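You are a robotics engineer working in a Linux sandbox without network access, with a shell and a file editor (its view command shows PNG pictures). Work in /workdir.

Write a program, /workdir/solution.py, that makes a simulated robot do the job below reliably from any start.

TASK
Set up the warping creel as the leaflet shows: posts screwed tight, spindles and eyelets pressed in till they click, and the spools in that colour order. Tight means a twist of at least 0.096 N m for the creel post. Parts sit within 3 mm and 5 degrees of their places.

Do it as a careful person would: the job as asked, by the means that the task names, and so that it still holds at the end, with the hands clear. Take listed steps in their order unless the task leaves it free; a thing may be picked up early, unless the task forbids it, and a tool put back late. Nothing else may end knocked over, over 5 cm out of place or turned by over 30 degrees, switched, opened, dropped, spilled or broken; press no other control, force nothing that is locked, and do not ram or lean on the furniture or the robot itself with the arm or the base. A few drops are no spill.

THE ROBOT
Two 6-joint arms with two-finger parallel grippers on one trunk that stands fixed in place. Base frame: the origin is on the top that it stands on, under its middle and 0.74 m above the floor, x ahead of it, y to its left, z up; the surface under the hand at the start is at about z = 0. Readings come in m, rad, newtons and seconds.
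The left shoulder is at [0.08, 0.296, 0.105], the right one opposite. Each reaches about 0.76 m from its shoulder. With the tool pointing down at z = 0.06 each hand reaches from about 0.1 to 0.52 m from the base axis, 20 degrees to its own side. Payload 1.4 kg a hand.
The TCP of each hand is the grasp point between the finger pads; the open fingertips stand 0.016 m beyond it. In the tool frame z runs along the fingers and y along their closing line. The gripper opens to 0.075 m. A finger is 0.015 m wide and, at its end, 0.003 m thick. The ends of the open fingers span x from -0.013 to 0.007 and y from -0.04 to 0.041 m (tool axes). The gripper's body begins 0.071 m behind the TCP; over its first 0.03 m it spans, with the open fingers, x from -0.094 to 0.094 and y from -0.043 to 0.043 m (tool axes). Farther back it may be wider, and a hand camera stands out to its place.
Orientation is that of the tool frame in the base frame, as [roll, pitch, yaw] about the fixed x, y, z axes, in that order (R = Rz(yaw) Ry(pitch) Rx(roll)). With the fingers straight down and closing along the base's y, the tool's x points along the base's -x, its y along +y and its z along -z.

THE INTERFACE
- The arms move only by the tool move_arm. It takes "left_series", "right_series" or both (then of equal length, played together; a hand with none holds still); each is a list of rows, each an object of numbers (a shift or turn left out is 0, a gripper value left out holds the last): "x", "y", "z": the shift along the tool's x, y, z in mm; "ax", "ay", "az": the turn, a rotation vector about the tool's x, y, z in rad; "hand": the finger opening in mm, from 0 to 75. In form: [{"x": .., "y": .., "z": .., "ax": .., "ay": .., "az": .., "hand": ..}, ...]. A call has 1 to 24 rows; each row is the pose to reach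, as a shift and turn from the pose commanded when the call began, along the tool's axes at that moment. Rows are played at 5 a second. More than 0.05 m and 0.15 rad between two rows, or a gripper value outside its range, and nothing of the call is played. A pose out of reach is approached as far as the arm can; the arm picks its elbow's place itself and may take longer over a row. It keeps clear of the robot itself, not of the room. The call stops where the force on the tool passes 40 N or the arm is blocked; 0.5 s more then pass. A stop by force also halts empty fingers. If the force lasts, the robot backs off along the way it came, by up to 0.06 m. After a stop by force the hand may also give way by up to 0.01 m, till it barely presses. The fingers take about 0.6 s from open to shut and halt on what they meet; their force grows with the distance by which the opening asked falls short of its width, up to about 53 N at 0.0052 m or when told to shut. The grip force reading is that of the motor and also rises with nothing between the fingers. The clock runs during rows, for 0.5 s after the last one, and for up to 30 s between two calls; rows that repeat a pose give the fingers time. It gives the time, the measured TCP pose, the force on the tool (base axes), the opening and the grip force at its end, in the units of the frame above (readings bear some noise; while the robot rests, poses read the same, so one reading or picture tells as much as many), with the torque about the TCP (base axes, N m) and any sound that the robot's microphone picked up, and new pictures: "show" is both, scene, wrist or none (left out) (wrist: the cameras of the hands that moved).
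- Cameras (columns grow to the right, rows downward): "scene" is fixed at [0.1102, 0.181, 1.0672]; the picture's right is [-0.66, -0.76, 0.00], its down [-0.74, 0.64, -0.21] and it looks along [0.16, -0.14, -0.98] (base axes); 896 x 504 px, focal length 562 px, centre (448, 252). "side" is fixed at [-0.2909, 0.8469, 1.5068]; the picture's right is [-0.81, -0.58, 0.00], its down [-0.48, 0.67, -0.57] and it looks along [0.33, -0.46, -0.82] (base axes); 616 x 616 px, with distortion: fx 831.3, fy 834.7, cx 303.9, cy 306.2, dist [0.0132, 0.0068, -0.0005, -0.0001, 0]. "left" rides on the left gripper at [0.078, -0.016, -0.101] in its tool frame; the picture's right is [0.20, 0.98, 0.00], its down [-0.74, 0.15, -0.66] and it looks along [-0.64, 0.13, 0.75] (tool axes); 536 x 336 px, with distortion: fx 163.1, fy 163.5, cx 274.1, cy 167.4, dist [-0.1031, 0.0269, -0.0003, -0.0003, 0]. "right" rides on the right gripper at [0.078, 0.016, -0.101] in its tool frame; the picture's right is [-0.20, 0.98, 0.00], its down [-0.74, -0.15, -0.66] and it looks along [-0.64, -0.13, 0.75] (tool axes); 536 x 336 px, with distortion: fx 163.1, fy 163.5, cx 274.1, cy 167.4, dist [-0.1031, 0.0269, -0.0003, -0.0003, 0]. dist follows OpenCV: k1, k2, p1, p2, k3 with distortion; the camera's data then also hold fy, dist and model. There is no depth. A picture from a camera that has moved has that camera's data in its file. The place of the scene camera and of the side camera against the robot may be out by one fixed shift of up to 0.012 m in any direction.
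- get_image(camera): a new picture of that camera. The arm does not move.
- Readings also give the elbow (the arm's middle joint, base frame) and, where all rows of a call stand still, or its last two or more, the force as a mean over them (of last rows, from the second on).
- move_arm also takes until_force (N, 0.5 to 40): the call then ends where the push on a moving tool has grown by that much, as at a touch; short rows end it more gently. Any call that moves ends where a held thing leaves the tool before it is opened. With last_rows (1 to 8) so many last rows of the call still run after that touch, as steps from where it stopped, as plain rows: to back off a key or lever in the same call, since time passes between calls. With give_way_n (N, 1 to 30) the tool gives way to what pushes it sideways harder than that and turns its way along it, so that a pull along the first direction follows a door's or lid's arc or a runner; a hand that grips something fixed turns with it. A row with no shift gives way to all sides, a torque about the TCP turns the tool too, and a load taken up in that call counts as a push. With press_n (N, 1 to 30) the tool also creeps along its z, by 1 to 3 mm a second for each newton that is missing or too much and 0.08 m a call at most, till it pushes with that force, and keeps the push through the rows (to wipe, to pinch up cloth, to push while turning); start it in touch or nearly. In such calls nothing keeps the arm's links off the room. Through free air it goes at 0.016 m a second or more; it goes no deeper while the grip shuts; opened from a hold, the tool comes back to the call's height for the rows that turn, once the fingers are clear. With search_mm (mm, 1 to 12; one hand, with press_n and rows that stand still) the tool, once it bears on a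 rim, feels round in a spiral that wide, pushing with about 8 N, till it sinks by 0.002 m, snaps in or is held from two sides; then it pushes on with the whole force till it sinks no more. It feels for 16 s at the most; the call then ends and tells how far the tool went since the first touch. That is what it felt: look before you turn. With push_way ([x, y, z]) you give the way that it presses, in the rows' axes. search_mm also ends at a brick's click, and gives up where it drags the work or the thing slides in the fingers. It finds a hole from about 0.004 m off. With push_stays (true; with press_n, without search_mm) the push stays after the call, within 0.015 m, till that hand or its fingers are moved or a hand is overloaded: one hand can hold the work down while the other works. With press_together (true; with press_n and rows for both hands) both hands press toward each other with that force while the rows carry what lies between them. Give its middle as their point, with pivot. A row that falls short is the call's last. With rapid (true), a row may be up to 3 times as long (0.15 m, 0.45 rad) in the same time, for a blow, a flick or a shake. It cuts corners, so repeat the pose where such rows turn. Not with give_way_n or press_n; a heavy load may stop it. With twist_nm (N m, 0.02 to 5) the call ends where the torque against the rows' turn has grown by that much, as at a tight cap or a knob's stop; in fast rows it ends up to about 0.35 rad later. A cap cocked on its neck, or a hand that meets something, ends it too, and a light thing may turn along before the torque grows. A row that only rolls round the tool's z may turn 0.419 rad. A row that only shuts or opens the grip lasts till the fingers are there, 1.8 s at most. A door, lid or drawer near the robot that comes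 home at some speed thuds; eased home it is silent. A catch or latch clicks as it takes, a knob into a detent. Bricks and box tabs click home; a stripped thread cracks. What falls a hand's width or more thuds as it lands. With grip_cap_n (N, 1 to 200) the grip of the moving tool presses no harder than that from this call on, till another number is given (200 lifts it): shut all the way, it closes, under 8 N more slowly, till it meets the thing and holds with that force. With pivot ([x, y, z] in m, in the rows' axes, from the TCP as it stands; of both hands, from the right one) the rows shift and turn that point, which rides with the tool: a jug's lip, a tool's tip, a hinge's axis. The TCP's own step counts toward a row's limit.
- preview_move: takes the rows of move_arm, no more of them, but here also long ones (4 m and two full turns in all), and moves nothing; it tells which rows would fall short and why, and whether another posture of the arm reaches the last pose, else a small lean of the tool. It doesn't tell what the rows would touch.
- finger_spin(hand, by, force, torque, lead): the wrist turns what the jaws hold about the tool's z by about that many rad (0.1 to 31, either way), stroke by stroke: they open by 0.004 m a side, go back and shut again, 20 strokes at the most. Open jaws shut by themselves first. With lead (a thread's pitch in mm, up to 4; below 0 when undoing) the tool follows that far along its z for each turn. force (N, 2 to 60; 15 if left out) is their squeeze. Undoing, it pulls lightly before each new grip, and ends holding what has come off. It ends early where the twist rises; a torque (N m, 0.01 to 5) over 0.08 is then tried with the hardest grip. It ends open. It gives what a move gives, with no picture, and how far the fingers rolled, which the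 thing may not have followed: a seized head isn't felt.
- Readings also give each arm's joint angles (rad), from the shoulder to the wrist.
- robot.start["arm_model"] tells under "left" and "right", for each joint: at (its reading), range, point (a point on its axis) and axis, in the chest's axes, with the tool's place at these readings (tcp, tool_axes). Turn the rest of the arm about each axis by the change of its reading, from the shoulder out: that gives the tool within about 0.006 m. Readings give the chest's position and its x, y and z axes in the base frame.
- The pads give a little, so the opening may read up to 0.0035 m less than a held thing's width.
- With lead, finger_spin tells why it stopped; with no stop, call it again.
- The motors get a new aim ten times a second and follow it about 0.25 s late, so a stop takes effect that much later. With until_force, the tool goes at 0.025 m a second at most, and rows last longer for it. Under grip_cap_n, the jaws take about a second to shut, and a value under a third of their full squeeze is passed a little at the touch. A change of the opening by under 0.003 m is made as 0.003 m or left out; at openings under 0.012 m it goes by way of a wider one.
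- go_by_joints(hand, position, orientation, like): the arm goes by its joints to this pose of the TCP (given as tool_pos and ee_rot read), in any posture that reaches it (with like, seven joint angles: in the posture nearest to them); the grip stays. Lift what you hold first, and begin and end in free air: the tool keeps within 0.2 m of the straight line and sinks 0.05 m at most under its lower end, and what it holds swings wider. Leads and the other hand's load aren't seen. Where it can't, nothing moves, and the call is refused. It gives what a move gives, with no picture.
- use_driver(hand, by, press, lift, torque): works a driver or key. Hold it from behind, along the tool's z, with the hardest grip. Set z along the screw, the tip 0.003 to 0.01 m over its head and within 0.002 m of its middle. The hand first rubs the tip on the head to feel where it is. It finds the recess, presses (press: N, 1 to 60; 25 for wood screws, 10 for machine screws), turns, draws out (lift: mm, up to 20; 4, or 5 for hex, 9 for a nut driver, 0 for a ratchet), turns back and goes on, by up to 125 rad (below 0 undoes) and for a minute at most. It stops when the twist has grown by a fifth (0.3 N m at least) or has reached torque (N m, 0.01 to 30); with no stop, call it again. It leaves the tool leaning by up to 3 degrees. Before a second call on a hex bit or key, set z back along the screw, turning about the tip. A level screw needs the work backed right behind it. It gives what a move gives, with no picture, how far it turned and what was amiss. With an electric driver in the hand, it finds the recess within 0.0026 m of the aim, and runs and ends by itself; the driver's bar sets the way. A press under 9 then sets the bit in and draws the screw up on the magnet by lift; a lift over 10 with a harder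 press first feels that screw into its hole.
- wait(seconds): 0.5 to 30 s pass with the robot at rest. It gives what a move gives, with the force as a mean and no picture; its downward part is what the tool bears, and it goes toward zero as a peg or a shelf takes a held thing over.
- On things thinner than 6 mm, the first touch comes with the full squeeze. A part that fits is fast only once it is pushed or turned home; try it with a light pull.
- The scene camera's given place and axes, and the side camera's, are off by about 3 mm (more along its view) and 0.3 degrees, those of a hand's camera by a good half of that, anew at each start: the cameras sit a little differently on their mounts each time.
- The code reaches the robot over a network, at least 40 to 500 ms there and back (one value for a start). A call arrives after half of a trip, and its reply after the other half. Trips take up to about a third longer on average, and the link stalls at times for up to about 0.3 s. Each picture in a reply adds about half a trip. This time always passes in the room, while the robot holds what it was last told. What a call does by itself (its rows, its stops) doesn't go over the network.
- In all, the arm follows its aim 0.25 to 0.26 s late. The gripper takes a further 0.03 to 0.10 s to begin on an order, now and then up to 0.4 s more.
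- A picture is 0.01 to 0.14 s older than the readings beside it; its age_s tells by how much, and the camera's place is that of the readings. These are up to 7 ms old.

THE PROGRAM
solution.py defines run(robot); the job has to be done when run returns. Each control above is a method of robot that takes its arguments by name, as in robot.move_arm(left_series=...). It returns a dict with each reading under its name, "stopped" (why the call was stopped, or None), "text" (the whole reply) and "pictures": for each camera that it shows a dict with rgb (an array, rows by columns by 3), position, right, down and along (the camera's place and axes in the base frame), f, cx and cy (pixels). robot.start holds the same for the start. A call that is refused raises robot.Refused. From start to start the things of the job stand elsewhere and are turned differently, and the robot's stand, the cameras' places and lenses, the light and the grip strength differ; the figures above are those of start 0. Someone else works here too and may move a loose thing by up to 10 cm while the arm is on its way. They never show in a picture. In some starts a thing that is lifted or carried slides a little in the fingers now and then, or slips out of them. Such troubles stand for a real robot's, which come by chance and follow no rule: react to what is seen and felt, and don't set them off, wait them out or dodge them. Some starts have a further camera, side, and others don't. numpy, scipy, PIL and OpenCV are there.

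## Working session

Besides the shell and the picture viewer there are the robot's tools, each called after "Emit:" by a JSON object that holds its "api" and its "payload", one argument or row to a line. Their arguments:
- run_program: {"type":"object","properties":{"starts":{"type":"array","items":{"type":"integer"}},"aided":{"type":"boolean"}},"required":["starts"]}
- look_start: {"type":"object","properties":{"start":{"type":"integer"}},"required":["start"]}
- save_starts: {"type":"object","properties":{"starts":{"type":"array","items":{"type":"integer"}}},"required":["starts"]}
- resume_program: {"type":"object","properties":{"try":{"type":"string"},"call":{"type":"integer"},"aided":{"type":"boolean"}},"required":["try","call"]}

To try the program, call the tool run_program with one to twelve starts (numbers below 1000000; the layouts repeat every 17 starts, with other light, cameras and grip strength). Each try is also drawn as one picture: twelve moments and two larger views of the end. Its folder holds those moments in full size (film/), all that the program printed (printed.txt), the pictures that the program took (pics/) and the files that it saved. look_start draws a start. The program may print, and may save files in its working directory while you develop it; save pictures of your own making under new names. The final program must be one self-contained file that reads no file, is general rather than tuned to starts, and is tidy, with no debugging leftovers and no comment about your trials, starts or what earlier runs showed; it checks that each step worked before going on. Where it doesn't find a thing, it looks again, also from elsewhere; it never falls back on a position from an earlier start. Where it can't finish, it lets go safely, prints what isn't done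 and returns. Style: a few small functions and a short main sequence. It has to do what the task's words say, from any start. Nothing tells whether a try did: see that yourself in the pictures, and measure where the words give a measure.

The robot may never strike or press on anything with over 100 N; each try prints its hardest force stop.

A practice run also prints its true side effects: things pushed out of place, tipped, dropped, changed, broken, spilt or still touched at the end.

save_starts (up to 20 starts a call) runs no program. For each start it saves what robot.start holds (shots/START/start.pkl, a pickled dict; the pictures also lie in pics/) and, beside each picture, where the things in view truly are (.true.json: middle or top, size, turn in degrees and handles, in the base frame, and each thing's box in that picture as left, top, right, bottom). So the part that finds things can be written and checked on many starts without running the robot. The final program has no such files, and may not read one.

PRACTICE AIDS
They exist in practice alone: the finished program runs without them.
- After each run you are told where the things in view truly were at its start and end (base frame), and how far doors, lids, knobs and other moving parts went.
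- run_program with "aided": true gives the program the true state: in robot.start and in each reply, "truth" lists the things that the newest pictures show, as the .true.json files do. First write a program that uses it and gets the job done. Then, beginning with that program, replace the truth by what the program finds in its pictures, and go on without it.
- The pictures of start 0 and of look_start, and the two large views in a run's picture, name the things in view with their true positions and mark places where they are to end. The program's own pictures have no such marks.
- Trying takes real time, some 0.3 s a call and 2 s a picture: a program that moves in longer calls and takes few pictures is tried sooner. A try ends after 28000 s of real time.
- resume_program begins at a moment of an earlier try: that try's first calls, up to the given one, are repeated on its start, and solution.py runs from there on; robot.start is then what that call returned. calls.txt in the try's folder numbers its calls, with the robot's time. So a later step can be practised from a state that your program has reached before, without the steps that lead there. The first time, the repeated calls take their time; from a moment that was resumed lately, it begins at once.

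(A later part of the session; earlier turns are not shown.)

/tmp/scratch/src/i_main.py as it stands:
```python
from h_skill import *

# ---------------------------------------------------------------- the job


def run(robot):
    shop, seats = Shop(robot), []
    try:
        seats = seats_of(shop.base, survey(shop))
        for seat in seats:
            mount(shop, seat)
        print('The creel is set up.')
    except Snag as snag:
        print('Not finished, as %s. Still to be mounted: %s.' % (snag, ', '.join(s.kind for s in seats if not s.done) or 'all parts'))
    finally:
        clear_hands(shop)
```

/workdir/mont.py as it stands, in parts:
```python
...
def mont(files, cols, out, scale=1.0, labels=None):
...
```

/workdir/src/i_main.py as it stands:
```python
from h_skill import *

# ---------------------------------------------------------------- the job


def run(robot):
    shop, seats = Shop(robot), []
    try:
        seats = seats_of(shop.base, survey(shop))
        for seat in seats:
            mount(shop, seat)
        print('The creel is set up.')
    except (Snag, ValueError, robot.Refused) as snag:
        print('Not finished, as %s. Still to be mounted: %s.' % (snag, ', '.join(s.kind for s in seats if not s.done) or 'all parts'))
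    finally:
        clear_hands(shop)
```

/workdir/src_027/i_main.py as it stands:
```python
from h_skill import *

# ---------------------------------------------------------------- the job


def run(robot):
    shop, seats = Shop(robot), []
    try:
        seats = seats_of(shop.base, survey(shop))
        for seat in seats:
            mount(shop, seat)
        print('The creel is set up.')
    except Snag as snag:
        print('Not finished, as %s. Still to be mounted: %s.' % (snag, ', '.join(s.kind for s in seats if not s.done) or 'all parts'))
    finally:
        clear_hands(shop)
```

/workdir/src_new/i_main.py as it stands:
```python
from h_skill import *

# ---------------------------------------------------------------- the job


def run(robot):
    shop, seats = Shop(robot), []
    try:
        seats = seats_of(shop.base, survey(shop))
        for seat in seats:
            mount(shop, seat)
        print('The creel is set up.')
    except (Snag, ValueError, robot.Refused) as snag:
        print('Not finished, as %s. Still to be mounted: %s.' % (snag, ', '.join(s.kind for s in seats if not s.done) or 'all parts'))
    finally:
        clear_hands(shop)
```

```bash
cd /workdir/runs/029_start70; awk '$2>1880 && $2<2520' calls.txt | awk '{printf "%s:%s:%s ", $1,int($2),substr($4,1,3)}' | fold -w 4000; echo; ls pics/*.png | tail -230 | xargs -n1 basename | tr '\n' ' '; cat pics/$(ls pics | grep json | tail -1)
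```

```text
903:1880:mov 904:1884:mov 905:1887:mov 906:1888:mov 907:1889:get 908:1891:mov 909:1891:get 910:1893:mov 911:1894:mov 912:1895:mov 913:1896:mov 914:1898:mov 915:1898:get 916:1902:mov 917:1906:mov 918:1906:get 919:1909:mov 920:1909:get 921:1917:mov 922:1920:mov 923:1920:get 924:1922:mov 925:1925:mov 926:1927:mov 927:1927:get 928:1934:mov 929:1936:mov 930:1942:mov 931:1943:mov 932:1943:get 933:1943:get 934:1945:mov 935:1947:mov 936:1948:mov 937:1950:mov 938:1951:mov 939:1953:mov 940:1954:mov 941:1955:mov 942:1957:mov 943:1959:mov 944:1961:mov 945:1962:mov 946:1963:get 947:1963:get 948:1965:mov 949:1966:mov 950:1968:mov 951:1970:mov 952:1971:mov 953:1973:mov 954:1974:mov 955:1976:mov 956:1977:mov 957:1979:mov 958:1981:mov 959:1982:mov 960:1984:mov 961:1984:get 962:1985:get 963:1987:mov 964:1988:mov 965:1990:mov 966:1991:mov 967:1993:mov 968:1995:mov 969:1996:mov 970:2002:mov 971:2002:get 972:2002:get 973:2004:mov 974:2006:mov 975:2008:mov 976:2010:mov 977:2012:mov 978:2013:mov 979:2014:mov 980:2016:mov 981:2018:mov 982:2019:mov 983:2021:mov 984:2023:mov 985:2024:get 986:2024:get 987:2029:mov 988:2035:mov 989:2036:mov 990:2036:get 991:2039:mov 992:2041:mov 993:2041:get 994:2043:mov 995:2045:mov 996:2046:get 997:2048:mov 998:2048:get 999:2055:mov 1000:2058:mov 1001:2058:get 1002:2061:mov 1003:2063:mov 1004:2065:mov 1005:2065:get 1006:2071:mov 1007:2072:mov 1008:2077:mov 1009:2078:get 1010:2078:get 1011:2080:mov 1012:2082:mov 1013:2084:mov 1014:2084:get 1015:2084:get 1016:2085:mov 1017:2087:mov 1018:2087:get 1019:2089:mov 1020:2089:get 1021:2095:mov 1022:2097:mov 1023:2099:mov 1024:2099:get 1025:2101:mov 1026:2101:get 1027:2103:mov 1028:2104:mov 1029:2105:mov 1030:2106:mov 1031:2107:mov 1032:2108:mov 1033:2109:mov 1034:2110:mov 1035:2112:mov 1036:2114:mov 1037:2114:get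 1038:2117:mov 1039:2117:get 1040:2119:mov 1041:2119:get 1042:2121:mov 1043:2122:mov 1044:2123:mov 1045:2124:mov 1046:2125:mov 1047:2126:mov 1048:2127:mov 1049:2128:mov 1050:2130:mov 1051:2132:mov 1052:2132:get 1053:2136:mov 1054:2140:mov 1055:2140:get 1056:2144:mov 1057:2144:get 1058:2149:mov 1059:2155:mov 1060:2157:mov 1061:2157:get 1062:2159:mov 1063:2162:mov 1064:2163:mov 1065:2163:get 1066:2171:mov 1067:2174:mov 1068:2179:mov 1069:2180:get 1070:2180:get 1071:2184:mov 1072:2185:mov 1073:2187:mov 1074:2187:get 1075:2187:get 1076:2189:mov 1077:2190:mov 1078:2190:get 1079:2192:mov 1080:2193:get 1081:2199:mov 1082:2200:mov 1083:2203:mov 1084:2203:get 1085:2205:mov 1086:2205:get 1087:2207:mov 1088:2208:mov 1089:2209:mov 1090:2210:mov 1091:2211:mov 1092:2212:mov 1093:2213:mov 1094:2214:mov 1095:2216:mov 1096:2218:mov 1097:2218:get 1098:2221:mov 1099:2221:get 1100:2223:mov 1101:2223:get 1102:2225:mov 1103:2227:mov 1104:2231:mov 1105:2231:get 1106:2237:mov 1107:2237:get 1108:2240:mov 1109:2240:get 1110:2247:mov 1111:2247:get 1112:2251:mov 1113:2251:get 1114:2255:mov 1115:2261:mov 1116:2264:mov 1117:2264:get 1118:2267:mov 1119:2268:mov 1120:2268:get 1121:2270:mov 1122:2271:mov 1123:2271:get 1124:2274:mov 1125:2275:mov 1126:2277:mov 1127:2277:get 1128:2280:mov 1129:2280:get 1130:2290:mov 1131:2291:mov 1132:2291:get 1133:2294:mov 1134:2296:mov 1135:2298:mov 1136:2298:get 1137:2304:mov 1138:2309:mov 1139:2315:mov 1140:2315:get 1141:2316:get 1142:2318:mov 1143:2320:mov 1144:2321:mov 1145:2321:get 1146:2322:get 1147:2323:mov 1148:2325:mov 1149:2325:get 1150:2327:mov 1151:2327:get 1152:2333:mov 1153:2336:mov 1154:2342:mov 1155:2345:mov 1156:2345:get 1157:2347:mov 1158:2347:get 1159:2349:mov 1160:2350:mov 1161:2351:mov 1162:2352:mov 1163:2353:mov 1164:2354:mov 1165:2355:mov 1166:2356:mov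 1167:2358:mov 1168:2360:mov 1169:2360:get 1170:2365:mov 1171:2365:get 1172:2367:mov 1173:2367:get 1174:2369:mov 1175:2371:mov 1176:2376:mov 1177:2376:get 1178:2380:mov 1179:2380:get 1180:2384:mov 1181:2384:get 1182:2392:mov 1183:2392:get 1184:2395:mov 1185:2395:get 1186:2401:mov 1187:2403:mov 1188:2404:get 1189:2406:mov 1190:2408:mov 1191:2410:mov 1192:2410:get 1193:2418:mov 1194:2421:mov 1195:2421
:get 1196:2424:mov 1197:2425:mov 1198:2426:get 1199:2429:mov 1200:2431:mov 1201:2432:get 1202:2434:mov 1203:2434:get 1204:2441:mov 1205:2443:mov 1206:2444:get 1207:2446:mov 1208:2448:mov 1209:2450:mov 1210:2450:get 1211:2457:mov 1212:2459:mov 1213:2465:mov 1214:2466:mov 1215:2466:get 1216:2467:get 1217:2470:mov 1218:2471:mov 1219:2473:mov 1220:2473:get 1221:2473:get 1222:2476:mov 1223:2477:mov 1224:2479:mov 1225:2480:mov 1226:2480:get 1227:2481:get 1228:2483:mov 1229:2485:mov 1230:2487:mov 1231:2488:mov 1232:2488:get 1233:2489:get 1234:2491:mov 1235:2493:mov 1236:2494:mov 1237:2496:mov 1238:2496:get 1239:2496:get 1240:2499:mov 1241:2501:mov 1242:2502:mov 1243:2504:mov 1244:2504:get 1245:2504:get 1246:2506:mov 1247:2509:mov 1248:2509:get 1249:2510:get 1250:2512:mov 1251:2514:mov 1252:2515:mov 1253:2515:get 1254:2516:get 1255:2517:mov 1256:2519:mov 1257:2519:get 
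168_right.png 172_left.png 173_right.png 177_left.png 178_right.png 184_left.png 185_right.png 188_left.png 190_right.png 197_right.png 207_right.png 216_right.png 224_right.png 233_right.png 242_right.png 250_right.png 259_right.png 268_right.png 276_right.png 285_right.png 293_right.png 302_right.png 307_left.png 309_left.png 313_left.png 317_left.png 322_left.png 323_right.png 325_left.png 326_right.png 329_left.png 330_right.png 333_left.png 336_right.png 341_left.png 343_left.png 350_left.png 352_left.png 354_left.png 359_left.png 363_left.png 368_left.png 369_right.png 371_left.png 372_right.png 376_left.png 377_right.png 380_left.png 382_right.png 387_left.png 389_left.png 396_left.png 398_left.png 400_left.png 404_left.png 408_left.png 411_left.png 414_left.png 417_left.png 419_left.png 423_left.png 427_left.png 432_left.png 433_right.png 435_left.png 436_right.png 441_left.png 442_right.png 448_left.png 449_right.png 454_left.png 455_right.png 459_left.png 460_right.png 463_left.png 465_right.png 472_left.png 474_left.png 481_left.png 483_left.png 485_left.png 489_left.png 492_left.png 496_left.png 503_left.png 504_right.png 507_left.png 508_right.png 512_left.png 513_right.png 517_left.png 518_right.png 522_left.png 523_right.png 528_left.png 529_right.png 537_left.png 538_right.png 542_left.png 543_right.png 546_left.png 548_right.png 553_left.png 555_left.png 562_left.png 566_right.png 568_right.png 571_right.png 575_right.png 579_left.png 580_right.png 585_left.png 586_right.png 590_left.png 591_right.png 596_right.png 598_left.png 601_right.png 603_right.png 607_left.png 610_left.png 614_left.png 618_left.png 619_right.png 621_left.png 622_right.png 625_left.png 626_right.png 632_left.png 634_right.png 638_right.png 640_right.png 643_right.png 647_right.png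 650_left.png 651_right.png 656_left.png 657_right.png 664_left.png 665_right.png 669_right.png 671_left.png 673_right.png 675_right.png 681_left.png 684_left.png 688_left.png 691_left.png 692_right.png 698_left.png 699_right.png 706_left.png 707_right.png 714_left.png 715_right.png 719_left.png 721_right.png 724_left.png 726_left.png 729_left.png 733_left.png 737_left.png 738_right.png 740_left.png 741_right.png 744_left.png 745_right.png 747_left.png 748_right.png 750_left.png 751_right.png 754_left.png 755_right.png 758_left.png 760_right.png 764_scene.png 766_right.png 768_right.png 770_right.png 772_right.png 776_right.png 780_right.png 782_right.png 785_right.png 788_right.png 790_right.png 797_left.png 801_left.png 806_left.png 807_right.png 824_left.png 825_right.png 842_left.png 843_right.png 848_left.png 849_right.png 880_left.png 883_left.png 886_left.png 889_left.png 893_left.png 897_left.png 901_left.png 902_right.png 909_left.png 910_right.png 913_left.png 915_right.png 921_left.png 923_left.png 930_left.png 933_right.png 935_right.png 941_left.png 945_left.png 949_left.png 950_right.png 957_left.png 958_right.png 961_left.png 963_right.png 968_left.png 970_left.png 976_left.png 979_right.png 981_right.png 984_right.png 989_right.png 994_left.png 995_right.png {"position": [0.2078, 0.0717, 0.2734], "right": [-0.3103, 0.9382, 0.1534], "down": [0.1822, -0.0997, 0.9782], "along": [0.933, 0.3315, -0.14], "f": 163.1, "cx": 274.1, "cy": 167.4, "fy": 163.5, "dist": [-0.1031, 0.0269, -0.0003, -0.0003, 0], "model": "radial", "age_s": 0.123}
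```

```bash
cd /workdir/runs/029_start70; ls pics/*.png | xargs -n1 basename | sort -n | tr '\n' ' ' | tail -c 2500; echo; grep -c get_image calls.txt; ls pics/*.png | wc -l; cat /workdir/mont.py
```

```text
58_right.png 961_left.png 963_right.png 968_left.png 970_left.png 976_left.png 979_right.png 981_right.png 984_right.png 989_right.png 994_left.png 995_right.png 1008_left.png 1009_right.png 1023_left.png 1024_right.png 1033_left.png 1034_right.png 1047_left.png 1048_right.png 1053_right.png 1056_right.png 1059_right.png 1061_right.png 1064_right.png 1068_right.png 1072_left.png 1073_right.png 1077_left.png 1078_right.png 1081_right.png 1083_left.png 1087_left.png 1089_left.png 1100_left.png 1102_left.png 1104_left.png 1115_left.png 1119_right.png 1121_right.png 1125_right.png 1129_right.png 1133_left.png 1134_right.png 1138_left.png 1139_right.png 1142_right.png 1144_left.png 1148_left.png 1150_left.png 1161_left.png 1163_left.png 1165_left.png 1169_scene.png 1171_left.png 1173_left.png 1175_left.png 1177_left.png 1181_left.png 1184_left.png 1187_left.png 1191_left.png 1193_left.png 1196_left.png 1200_left.png 1204_left.png 1205_right.png 1209_left.png 1210_right.png 1213_left.png 1215_right.png 1220_left.png 1222_left.png 1234_left.png 1236_left.png 1238_left.png 1242_scene.png 1244_left.png 1246_left.png 1248_left.png 1250_left.png 1253_left.png 1257_left.png 1260_left.png 1263_left.png 1266_left.png 1268_left.png 1271_left.png 1275_left.png 1280_left.png 1281_right.png 1285_left.png 1286_right.png 1291_left.png 1292_right.png 1297_left.png 1298_right.png 1303_left.png 1304_right.png 1310_left.png 1311_right.png 1314_left.png 1315_right.png 1319_left.png 1320_right.png 1323_left.png 1325_right.png 1329_left.png 1331_left.png 1342_left.png 1344_left.png 1346_scene.png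 1349_left.png 1351_left.png 1353_left.png 1355_left.png 1359_left.png 1363_left.png 1365_left.png 1368_left.png 1373_right.png 1375_right.png 1380_left.png 1384_right.png 1387_right.png 1393_left.png 1397_left.png 1402_left.png 1403_right.png 1407_left.png 1408_right.png 1411_left.png 1413_right.png 1418_left.png 1420_left.png 1431_left.png 1433_scene.png 1436_left.png 1438_left.png 1440_left.png 1442_left.png 1445_left.png 1449_left.png 1452_left.png 1455_left.png 1458_left.png 1460_left.png 1463_left.png 1467_left.png 1471_left.png 1472_right.png 1476_left.png 1477_right.png 1480_left.png 1482_right.png 1486_left.png 1488_left.png 1499_left.png 1501_left.png 1504_scene.png 1506_right.png 1508_right.png 1510_right.png 1512_right.png 1515_right.png 1519_right.png 1523_left.png 1524_right.png 1528_left.png 1529_right.png 1532_right.png 1534_left.png 1538_left.png 1540_left.png 1551_left.png 
427
431
import sys, cv2, numpy as np
def mont(files, cols, out, scale=1.0, labels=None):
    ims=[cv2.imread(f) if isinstance(f,str) else f for f in files]
    ims=[cv2.resize(i,None,fx=scale,fy=scale,interpolation=cv2.INTER_AREA if scale<1 else cv2.INTER_CUBIC) for i in ims]
    h=max(i.shape[0] for i in ims); w=max(i.shape[1] for i in ims)
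    rows=(len(ims)+cols-1)//cols
    M=np.zeros((rows*h,cols*w,3),np.uint8)
    for k,i in enumerate(ims):
        r,c=divmod(k,cols); M[r*h:r*h+i.shape[0],c*w:c*w+i.shape[1]]=i
        lab=labels[k] if labels else (files[k][-30:] if isinstance(files[k],str) else str(k))
        cv2.putText(M,lab,(c*w+4,r*h+14),cv2.FONT_HERSHEY_SIMPLEX,0.45,(0,255,255),1)
    cv2.imwrite(out,M)
if __name__=='__main__':
    mont(sys.argv[4:],int(sys.argv[2]),sys.argv[1],float(sys.argv[3]))
```

```bash
cd /workdir/runs/029_start70/pics; F=""; for n in 994 995 1008 1009 1023 1024 1033 1034 1047 1048 1053 1072 1073 1077 1078 1083 1087 1089 1100 1104; do F="$F $(ls ${n}_*.png)"; done; python /workdir/mont.py /workdir/v/m.png 4 0.9 $F
```

```text
(no output)
```

View /workdir/v/m.png

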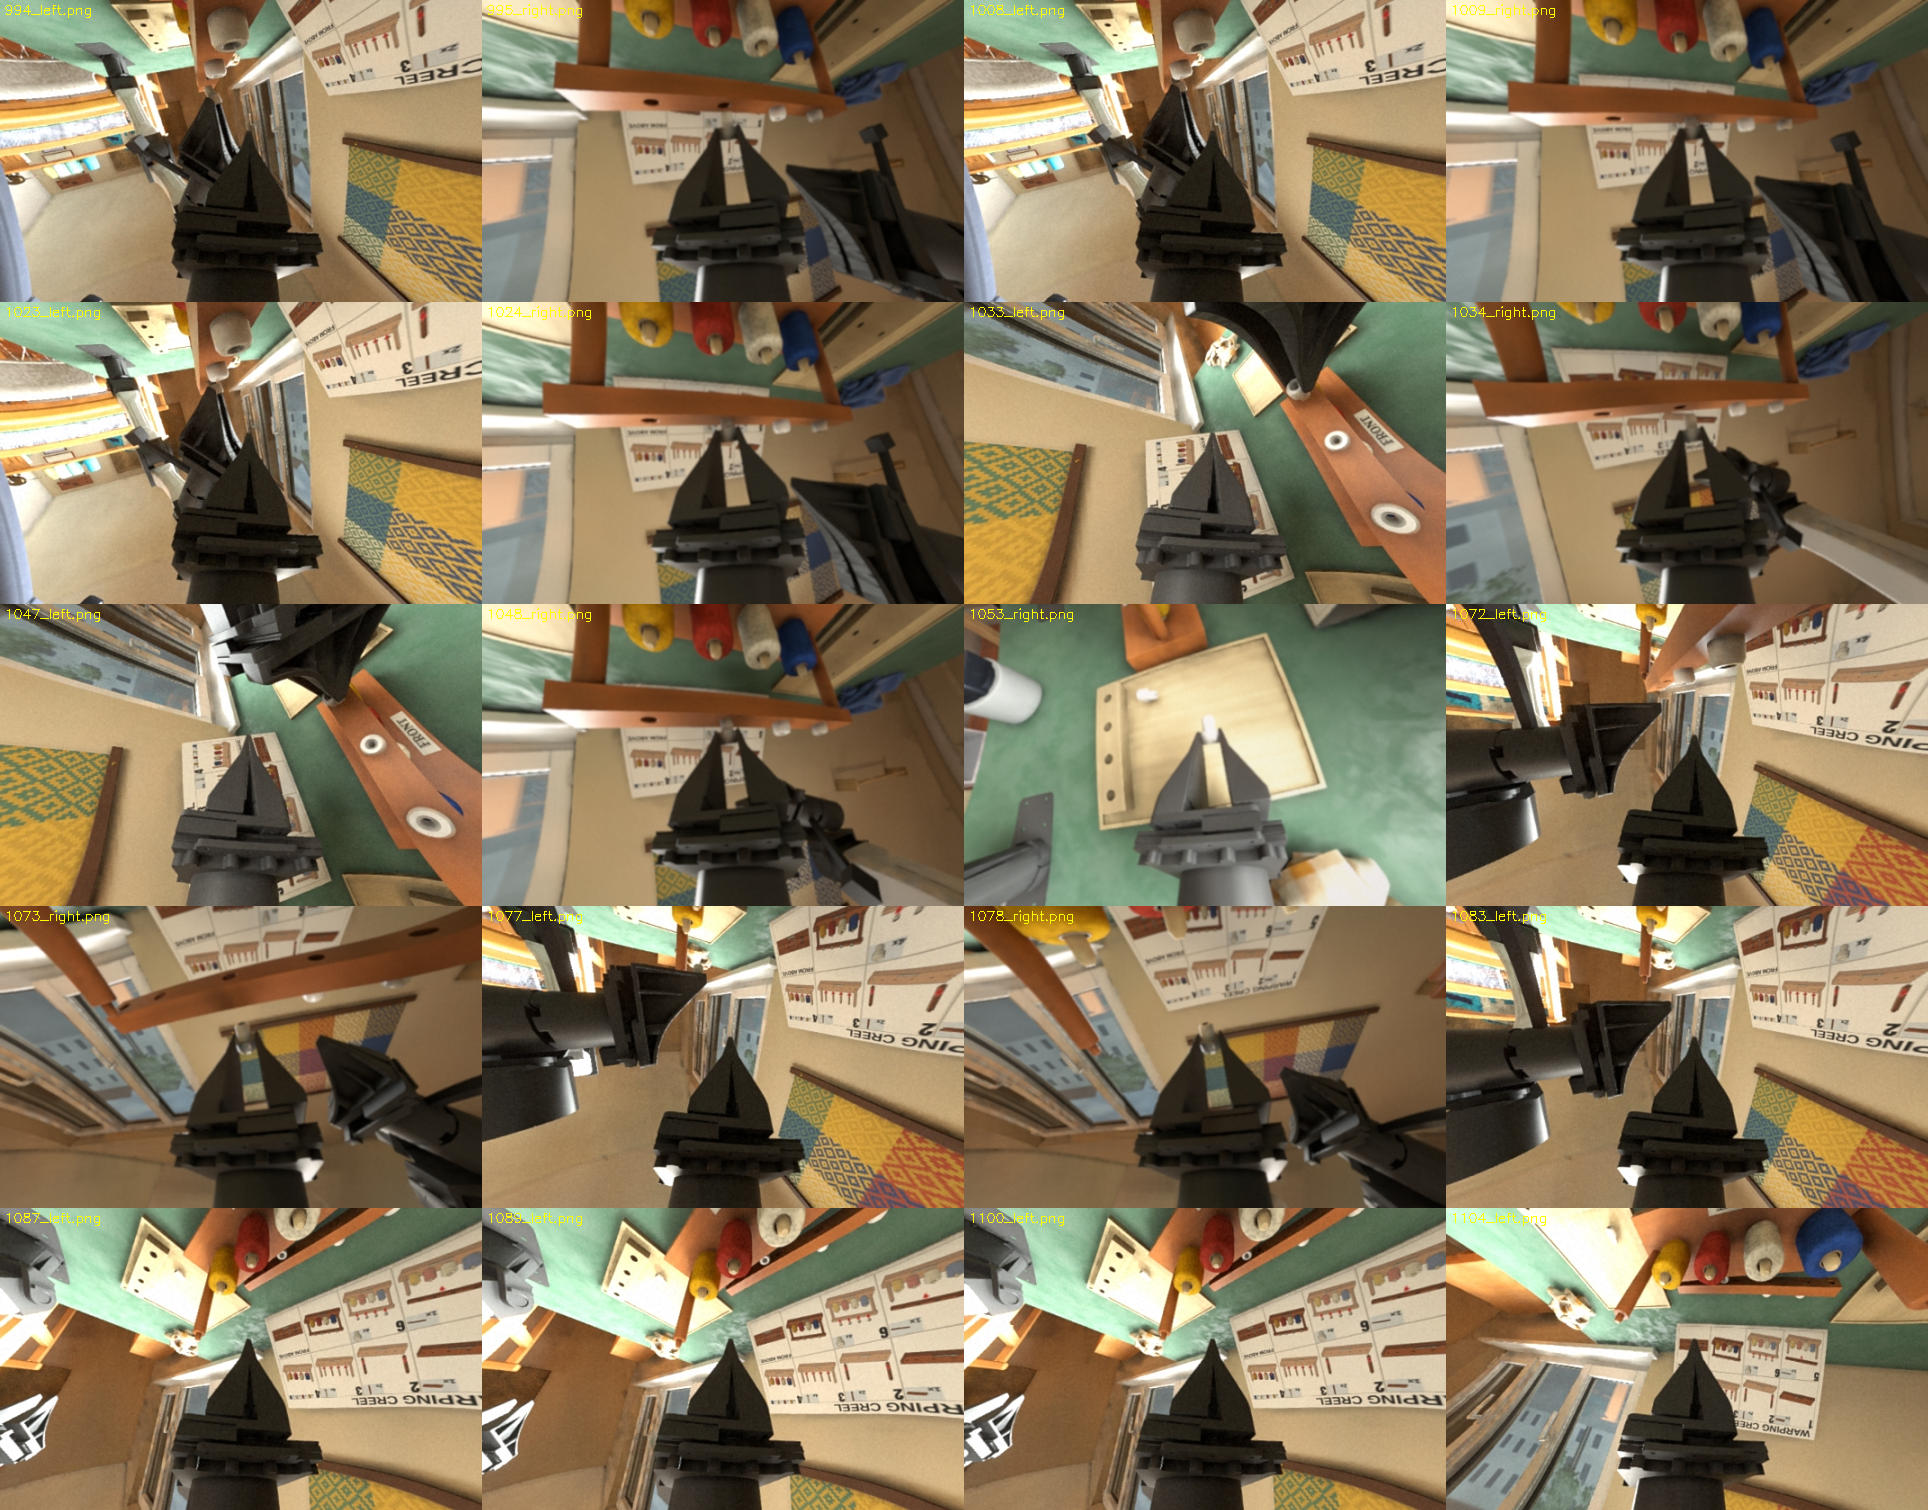

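```bash
cd /workdir/runs/029_start70/pics; F=""; for n in 1059 1061 1064 1068 1072 1073; do F="$F $(ls ${n}_*.png)"; cat ${n}_*.json | cut -c1-160; echo; done; python /workdir/mont.py /workdir/v/m.png 3 1.25 $F; cat 1047_left.json | cut -c1-160; sed -n 1,120p /workdir/src/f_grasp.py
```

```text
{"position": [0.3591, -0.1942, 0.2007], "right": [0.9866, -0.1634, -0.001], "down": [-0.1488, -0.9006, 0.4084], "along": [-0.0677, -0.4027, -0.9128], "f": 163.1

{"position": [0.423, -0.2377, 0.1832], "right": [0.7689, -0.4987, -0.4003], "down": [-0.3793, -0.8595, 0.3425], "along": [-0.5148, -0.1115, -0.85], "f": 163.1, 

{"position": [0.3914, -0.1277, 0.1677], "right": [0.9428, -0.3331, -0.0074], "down": [-0.261, -0.7523, 0.6049], "along": [-0.2071, -0.5684, -0.7963], "f": 163.1

{"position": [0.3919, -0.1269, 0.1521], "right": [0.9426, -0.3338, -0.0063], "down": [-0.2605, -0.747, 0.6117], "along": [-0.2089, -0.575, -0.791], "f": 163.1, 

{"position": [0.276, 0.2857, 0.2451], "right": [0.8685, 0.4758, -0.1386], "down": [-0.0137, 0.3025, 0.953], "along": [0.4954, -0.8259, 0.2692], "f": 163.1, "cx"

{"position": [0.2032, 0.1049, 0.1862], "right": [-0.0025, 0.9688, 0.2476], "down": [-0.5709, -0.2048, 0.7951], "along": [0.8211, -0.1394, 0.5536], "f": 163.1, "

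{"position": [0.3388, 0.2209, 0.376], "right": [-0.6167, 0.2383, -0.7503], "down": [0.5073, 0.8491, -0.1474], "along": [0.6018, -0.4714, -0.6446], "f": 163.1, "
from e_plan import *

# ---------------------------------------------------------------- choosing a grasp

PAD, HOVER, LIFT = -3 * MM, 12 * MM, 25 * MM
Grip = namedtuple('Grip', 'spots reaches width spare force entry release tilt endwise', defaults=[False])
# For each kind of thing: the spots (x, z) at which to hold it, how far beyond the TCP these may lie, its width, the spare
# opening, the squeeze, its heights over home as it enters its seat and as it is let go, and its tilt when put down.
GRIPS = {'post': Grip([(0, z) for z in (0.12, 0.135, 0.1, 0.08)], (0.006, 0.0105), 0.02, 0.022, 50, 0.011, 0.004, 90 * DEG),
         'spindle': Grip([(0, z) for z in (0.035, 0.02, 0.05, 0.07)], (0.008, 0.0115), 0.012, 0.016, 50, 0.017, 0.003, 95.3 * DEG),
         'eyelet': Grip([(0, 0.0065), (0, 0.0085)], (0.007, 0.009, 0.011), 0.019, 0.012, 45, 0.014, 0.005, 90 * DEG),
         'rail': Grip([(x, 0.011) for x in (0, 0.03, -0.03, 0.06, -0.06, 0.09, -0.09, 0.115, -0.115, 0.135, -0.135)],
                      (0.008,), 0.03, 0.014, 55, 0.012, 0.003, 0),
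         **dict.fromkeys(COLOURS, Grip([(0, z) for z in (0.05, 0.06, 0.035)], (0.006,), 0.046, 0.014, 25, 0.088, 0.002, 0))}
# Grips that serve only to get a thing out of a tight place.
MAKESHIFTS = {'spindle': [GRIPS['spindle']._replace(spots=[(0, 0.012)]),
                          GRIPS['spindle']._replace(spots=[(0, 0.0025)], width=0.028, spare=0.012)],
              'eyelet': [GRIPS['eyelet']._replace(spots=[(0, -0.008), (0, -0.011)], width=0.012, spare=0.014),
                         GRIPS['eyelet']._replace(spots=[(0, -0.001)], width=0.026, endwise=True)]}
# The hold is the tool in the frame of the thing, once that frame is turned by the turn.
Grasp = namedtuple('Grasp', 'merit arm grip hold opening turn')


def grasp_pose(spot, lean, reach, endwise=False):
    """The tool in the frame of a thing that it holds."""
    return pose((spot[0], 0, spot[1]), X * np.pi / 2 * endwise) @ pose((0, 0, 0), Y * lean) @ DOWN @ pose((-PAD, 0, -reach))


def fits_hand(thing, holds):
    return thing.shape.distance(apply(holds, PALM[:, :3])).min(-1) > 0.016


def ease(arm, tools, shut, opening, rise, ignore, least):
    """How well each tool pose, with the fingers shut and open, and the way up from it suit the arm; -inf where it won't do."""
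    merit = np.full(tools.shape[:-2], -np.inf)
    good = (np.abs(tools[..., 2, 1]) < 0.4) & (tools[..., 2, 2] < 0.1)
    good[good] = joint_room(inverse(inv(arm.foot()) @ tools[good], arm.side)) > -0.1
    if not good.any():
        return merit
    q = arm.posture(pose(Z * np.array([0, 0, 3 * MM, rise / 2, rise])[:, None, None]) @ tools[good])
    spare, gaps = room(q).min(0), np.zeros(q.shape[:2])
    fine = spare > 0.015
    for k in range(5):
        for part in np.array_split(np.flatnonzero(fine), fine.sum() // 200 + 1) if fine.any() else []:
            gaps[k, part] = clearance(arm, q[k, part], shut if k == 1 else opening, ignore, alone=True)
        fine &= gaps[k] > least
    value = (np.interp(np.minimum(gaps[1] + 3 * MM, gaps[2:].min(0)) / MM, [-5, 5, 15], [-5, 5.5, 6.5]) + np.interp(spare, [0, 0.08, 0.16], [-4.5, 0.8, 1.5])
             - 3 * np.abs(tools[good][:, 2, 1]) - tools[good][:, 2, 2])
    value -= sum(4 * (norm(q[0] - shunned, axis=1) < 0.35) for shunned in arm.shunned)
    merit[good] = np.where(fine, value, -np.inf)
    return merit


def rate(arm, thing, grip, places, holds, spare=0.7, rise=LIFT, step=10, least=0.5 * MM):
    """For each place of a thing and each hold, the merit of the best turn of the thing, and that turn."""
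    turns = about_z(np.arange(0, 360, step if thing.shape.rods else 180) * DEG)
    if thing.shape.boxes:
        turns = np.vstack([turns @ pose((0, 0, 0), X * roll * DEG) for roll in (0, 3, -3, 6, -6)])
    tools = places[..., None, None, :, :] @ turns @ holds[:, None]
    merit = ease(arm, tools, grip.width, grip.width + spare * grip.spare, rise, [thing], least)
    merit -= 30 * np.abs(turns[:, 2, 1])
    return merit.max(-1), turns[merit.argmax(-1)]


def rate_at_seat(arm, thing, seat, holds, **options):
    grip = GRIPS[thing.kind]
    return rate(arm, thing, grip, seat.at(grip.release), holds, rise=grip.entry + HOVER - grip.release, **options)


class Reach:
    """The ways in which one arm can take a thing from where it is, with one grip."""

    def __init__(self, arm, thing, grip):
        self.arm, self.thing, self.grip = arm, thing, grip
        holds, cost, reach = map(np.array, zip(*[
            (grasp_pose(spot, lean * DEG, reach, grip.endwise), 0.3 * i + 150 * reach, reach) for i, spot in enumerate(grip.spots)
            for reach in grip.reaches for lean in ([0] if grip.endwise else range(-140, 141, 5))]))
        clear = fits_hand(thing, holds)
        self.holds, self.cost, self.plain = holds[clear], cost[clear], np.flatnonzero(reach[clear] == reach.max())

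    @cached_property
    def picks(self):
        """The merit and turn of each hold where the thing is, and the opening; in a tight place that is narrower."""
        best, where = None, self.thing.pose
        for spare, least in ((1, 0.5 * MM), (0.4, 0), (0.3, -MM * np.clip(self.thing.tries, 2, 5))):
            merit, turns = rate(self.arm, self.thing, self.grip, where, self.holds, spare, LIFT, 20 if where[2, 2] > 0.9 else 10, least)
            merit = merit - self.cost - 3 * (1 - spare)
            if best is None or merit.max() > best[0].max():
                best = merit, turns, self.grip.width + spare * self.grip.spare
            if best[0].max() > 1:
                break
        return best

    def grasp(self, merit, i):
        return Grasp(merit, self.arm, self.grip, self.holds[i], self.picks[2], self.picks[1][i])

    def direct(self, seat):
        """The best grasp that takes the thing to its seat, or None."""
        picks, best = self.picks[0], None
        order = np.argsort(-picks)[:np.isfinite(picks).sum()]
        for batch in np.array_split(order, len(order) // 16 + 1) if len(order) else []:
            if best and best.merit > picks[batch[0]] + 8:
                break
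            merit = picks[batch] + rate_at_seat(self.arm, self.thing, seat, self.holds[batch])[0]
            if merit.max() > (best.merit if best else -np.inf):
                best = self.grasp(merit.max(), batch[merit.argmax()])
        return best

    def varied(self, merits):
        """A few of the best holds, no two with the same lean."""
        chosen = []
        for i in np.argsort(-merits)[:np.isfinite(merits).sum()]:
            if (self.holds[chosen, :3, 2] @ self.holds[i, :3, 2] < np.cos(12 * DEG)).all():
                chosen.append(i)
        return np.array(chosen[:8 if self.grip.tilt else 3], int)


def resting_places(thing, n=400):
    """Poses in which a thing can be put down in the open, on the bare table or in a tray."""
    world, ground, size = thing.world, Ground(thing.world), norm(np.diff(thing.shape.bounds, axis=0))
```

View /workdir/v/m.png

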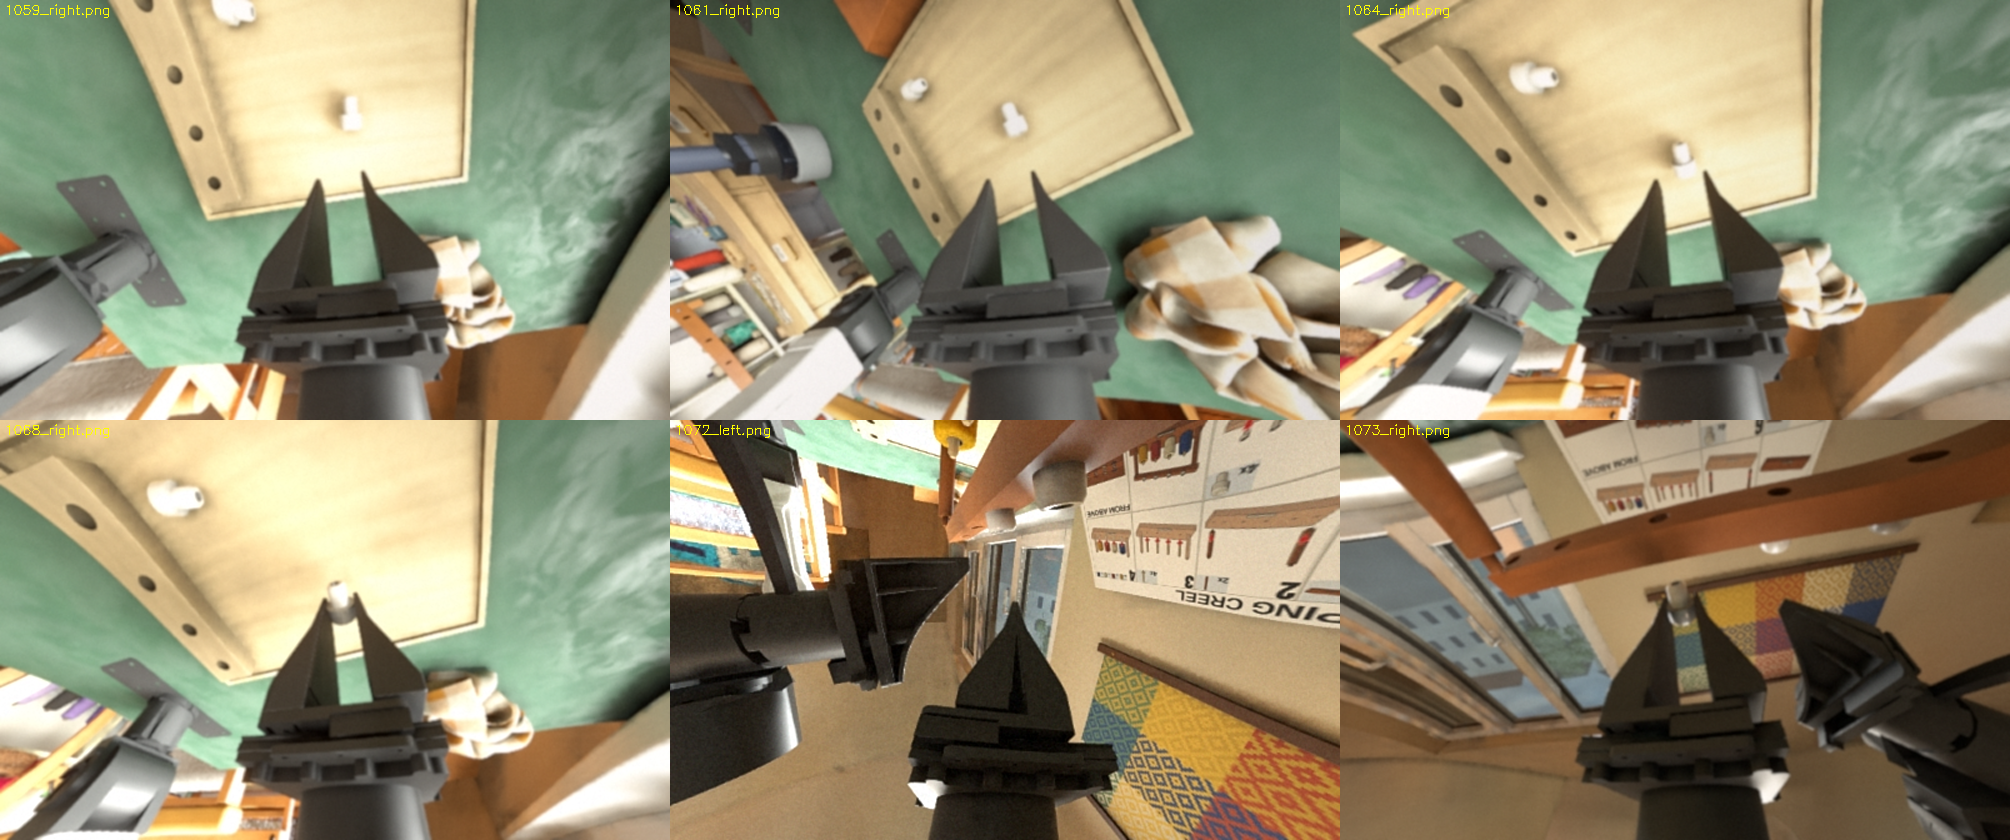

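```bash
cd /workdir/runs/029_start70/pics; python - <<'E'
import cv2,sys,glob
sys.path.insert(0,'/workdir')
from mont import mont
L=[(994,(238,100)),(1008,(238,100)),(1023,(238,90)),(1033,(370,95)),(1047,(370,100)),(995,(275,130)),(1009,(275,135)),(1024,(275,140)),(1034,(275,135)),(1048,(275,135))]
ims=[];lab=[]
for n,(x,y) in L:
    f=glob.glob('%d_*.png'%n)[0]; i=cv2.imread(f); ims.append(cv2.resize(i[y-40:y+40,x-40:x+40],None,fx=5,fy=5,interpolation=cv2.INTER_CUBIC)); lab.append(f)
mont(ims,5,'/workdir/v/m.png',1,lab)
E
```

```text
(no output)
```

View /workdir/v/m.png

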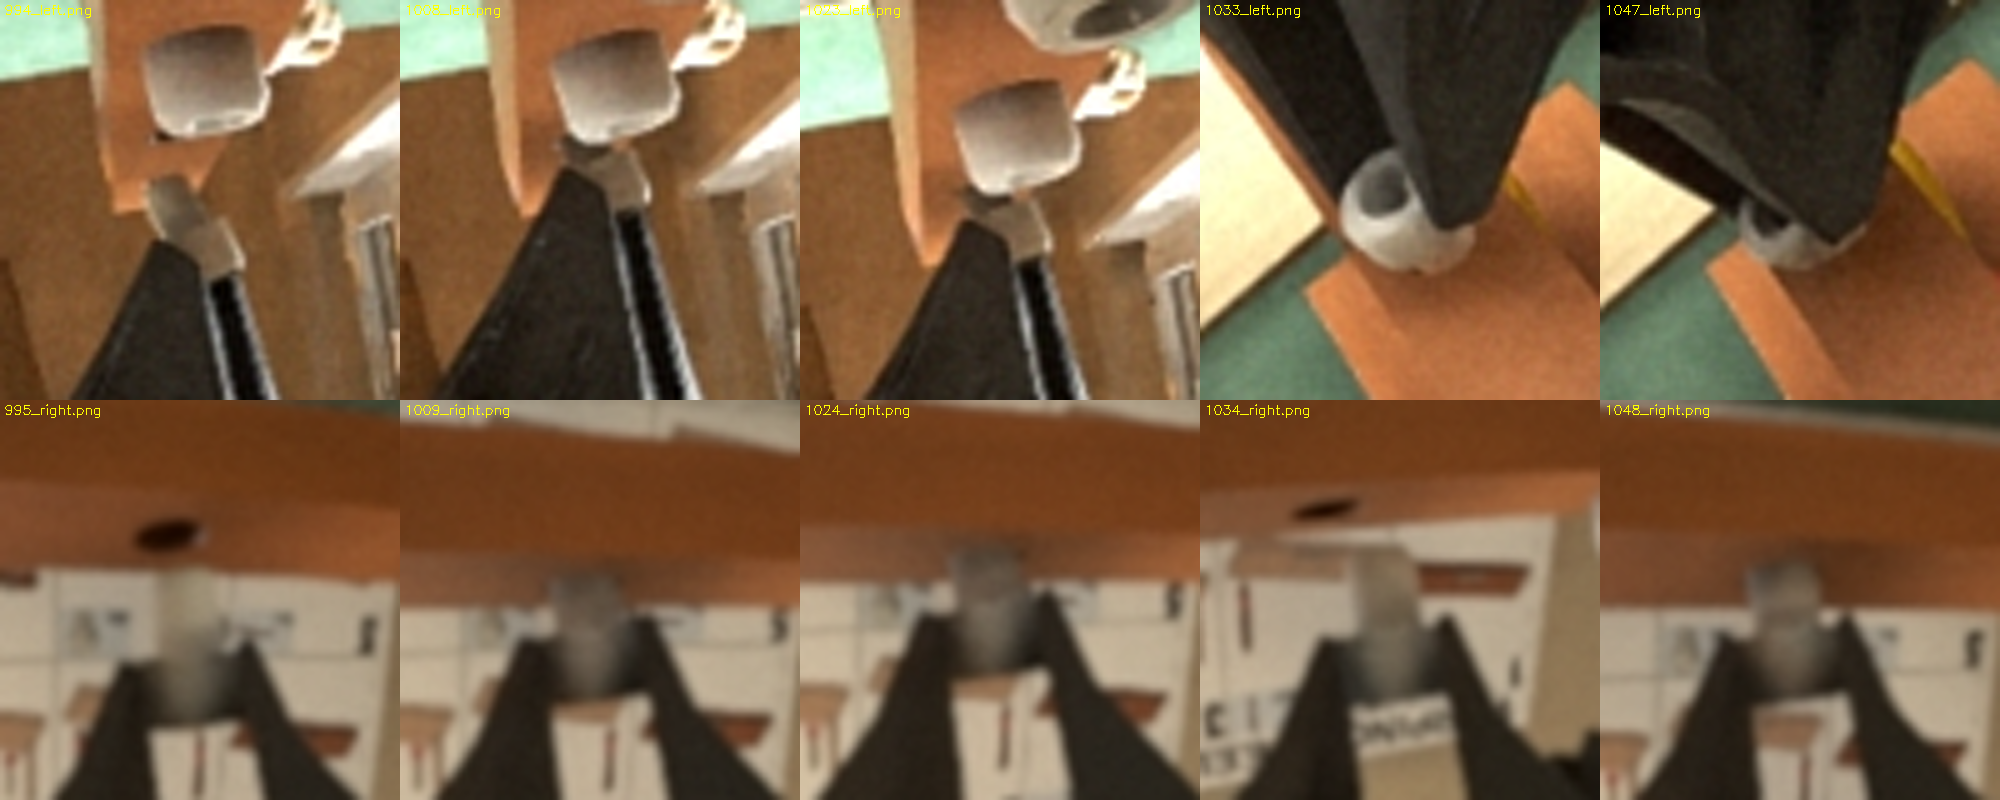

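```bash
cd /workdir; cat devrun.py; cat stub.py; for r in runs/027_*; do echo $r $(awk '/ eyelet \[/{e=1} e' $r/log.txt | grep -c hover) hov $(awk '/ eyelet \[/{e=1} e' $r/log.txt | grep -c 'hook') hook $(awk '/ eyelet \[/{e=1} e' $r/log.txt | grep -c ' seen') rights $(awk '/ eyelet \[/{e=1} e' $r/log.txt | grep -c 'seated') seated $(awk '/ eyelet \[/{e=1} e' $r/log.txt | grep -c 'SNAG') snag; done; ls runs/027_start60 runs/028*
```

```text
"""dev only: runs the job with logging and checkpoints"""
import os; os.environ['OMP_NUM_THREADS']='1'; os.environ['OPENBLAS_NUM_THREADS']='1'
import sys,pickle,time,traceback,shutil
if not os.path.exists('src'): shutil.copytree('/workdir/src','src',ignore=shutil.ignore_patterns('__pycache__'))
sys.path[:0]=[os.path.abspath('src'),'/workdir']
from i_main import *
import g_look,h_skill
cv2.setNumThreads(1)
np.set_printoptions(precision=1,suppress=True,linewidth=170)
def extra(r): return [l[:160] for l in r['text'].split('\n') if l.strip() and not l.startswith(('t:','left_','right_','chest','left joints','right joints','stops so far'))]
class Rec:
    now=None
    def __init__(s,robot): s.real=robot; s.start=robot.start; s.n=0; s.t=0; s.last=None; Rec.now=s
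    def __getstate__(s): return dict(n=s.n,t=s.t,start=None,last=None)
    def __getattr__(s,k):
        if k.startswith('__') or k=='real': raise AttributeError(k)
        f=getattr(s.real,k)
        if k=='Refused': return f
        def g(**kw):
            s.n+=1; r=s.last=f(**kw); s.t=r.get('t',s.t); e=extra(r) if k!='get_image' else []
            if e: log('   !!',e)
            return r
        return g
def log(*w):
    with open('log.txt','a') as f: print('%4d %4.0f'%(Rec.now.n,Rec.now.t),*w,file=f)
_call=Arm.call
def call(arm,aims,opening=None,**o):
    q0=arm.q; ok=_call(arm,aims,opening,**o)
    with open('moves.pkl','ab') as f: pickle.dump(dict(n=Rec.now.n,side=arm.side,q0=q0,q=arm.q,aims=inverse(np.array(aims),arm.side),way=arm.way,ok=ok,held=arm.held and arm.held.kind,lag=arm.lag,force=arm.force,
       who=[f.name for f in traceback.extract_stack()[-7:-1]]),f)
    return ok
Arm.call=call
import a_geo; a_geo.log.out=log
import zlib,io
class Slim(pickle.Pickler):
    def persistent_id(s,o):
        if isinstance(o,Shape): return ('shape',[k for k,v in SHAPES.items() if v is o][0])
        if isinstance(o,Rec): return ('rec',)
        if isinstance(o,dict) and 'text' in o: return ('reply',o.get('text'))
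        if isinstance(o,np.ndarray) and o.ndim==2 and o.shape[0]==o.shape[1]>100 and o.dtype==float: return ('cov',o.astype(np.float32))
def snap(shop,n):
    os.makedirs('st',exist_ok=True); b=io.BytesIO(); Slim(b).dump(shop); open('st/%d.z'%n,'wb').write(zlib.compress(b.getvalue(),1))
_look=Shop.look
def look(shop,arm=None,picture=None):
    before=[(t.kind,t.pose) for t in shop.seen]; snap(shop,Rec.now.n+(picture is None))
    v=_look(shop,arm,picture); R=Rec.now
    rec=dict(n=R.n,name=arm.side if arm else 'scene',pose=v.pose,focal=v.focal,centre=v.centre,dist=v.dist,mask=np.packbits(v.mask>0),size=v.mask.shape,fitted=v.fitted,
      things=[(t.kind,t.pose,t.trust,v.tally.get(t),t.parent.__class__.__name__ if t.parent is None else (t.parent.kind or 'hand')) for t in shop.seen],before=before,
      hands=[(a.hand.pose,a.opening,a.q) for a in shop.arms],truth=(R.last or {}).get('truth'))
    with open('looks.pkl','ab') as f: pickle.dump(rec,f)
    if not v.fitted and v.tally: log('   unfitted look',rec['name'])
    return v
Shop.look=look
def save(name,shop,seats):
    pickle.dump((shop,seats),open('ck%s.pkl'%name,'wb')); log('CHECKPOINT',name,'cpu %.0f'%time.process_time())
def load(path):
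    shop,seats=pickle.load(open(path,'rb'))
    for t in shop.nodes:
        if t.kind: t.shape=SHAPES[t.kind]
    return shop,seats
def job(robot,resume=None,upto=99,skip=()):
    seats=[]
    if resume:
        shop,seats=load('/workdir/runs/'+resume); shop.robot.real=robot; Rec.now=shop.robot
    else: shop=Shop(Rec(robot))
    try:
        if not resume: seats=seats_of(shop.base,survey(shop)); save('s',shop,seats)
        for i,seat in enumerate(seats[:upto]):
            if not seat.done and i not in skip: mount(shop,seat); save(i,shop,seats)
        log('ALL DONE')
    except Exception:
        log(traceback.format_exc()); print('FAILED',sys.exc_info()[1]); save('x',shop,seats)
    clear_hands(shop); log('end cpu %.0f'%time.process_time())
import sys; sys.path[:0]=['/workdir']
import devrun
def run(robot): devrun.job(robot)
runs/027_start60 4 hov 16 hook 4 rights 4 seated 0 snag
runs/027_start61 4 hov 10 hook 4 rights 4 seated 0 snag
runs/027_start62 4 hov 13 hook 4 rights 4 seated 1 snag
runs/027_start63 5 hov 26 hook 9 rights 4 seated 0 snag
runs/027_start64 4 hov 14 hook 4 rights 4 seated 0 snag
runs/027_start65 2 hov 14 hook 18 rights 2 seated 13 snag
runs/027_start66 6 hov 57 hook 10 rights 4 seated 1 snag
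runs/027_start67 3 hov 12 hook 3 rights 3 seated 4 snag
runs/027_start68 0 hov 0 hook 0 rights 0 seated 0 snag
runs/027_start69 5 hov 19 hook 5 rights 5 seated 8 snag
runs/027_start60:
calls.txt
ck0.pkl
ck1.pkl
ck10.pkl
ck11.pkl
ck12.pkl
ck13.pkl
ck14.pkl
ck2.pkl
ck3.pkl
ck4.pkl
ck5.pkl
ck6.pkl
ck7.pkl
ck8.pkl
ck9.pkl
cks.pkl
film
film.png
log.txt
looks.pkl
moves.pkl
pics
printed.txt
solution.py
src
st

runs/028_start68:
calls.txt
film
film.png
pics
prev.pkl
printed.txt
solution.py
```

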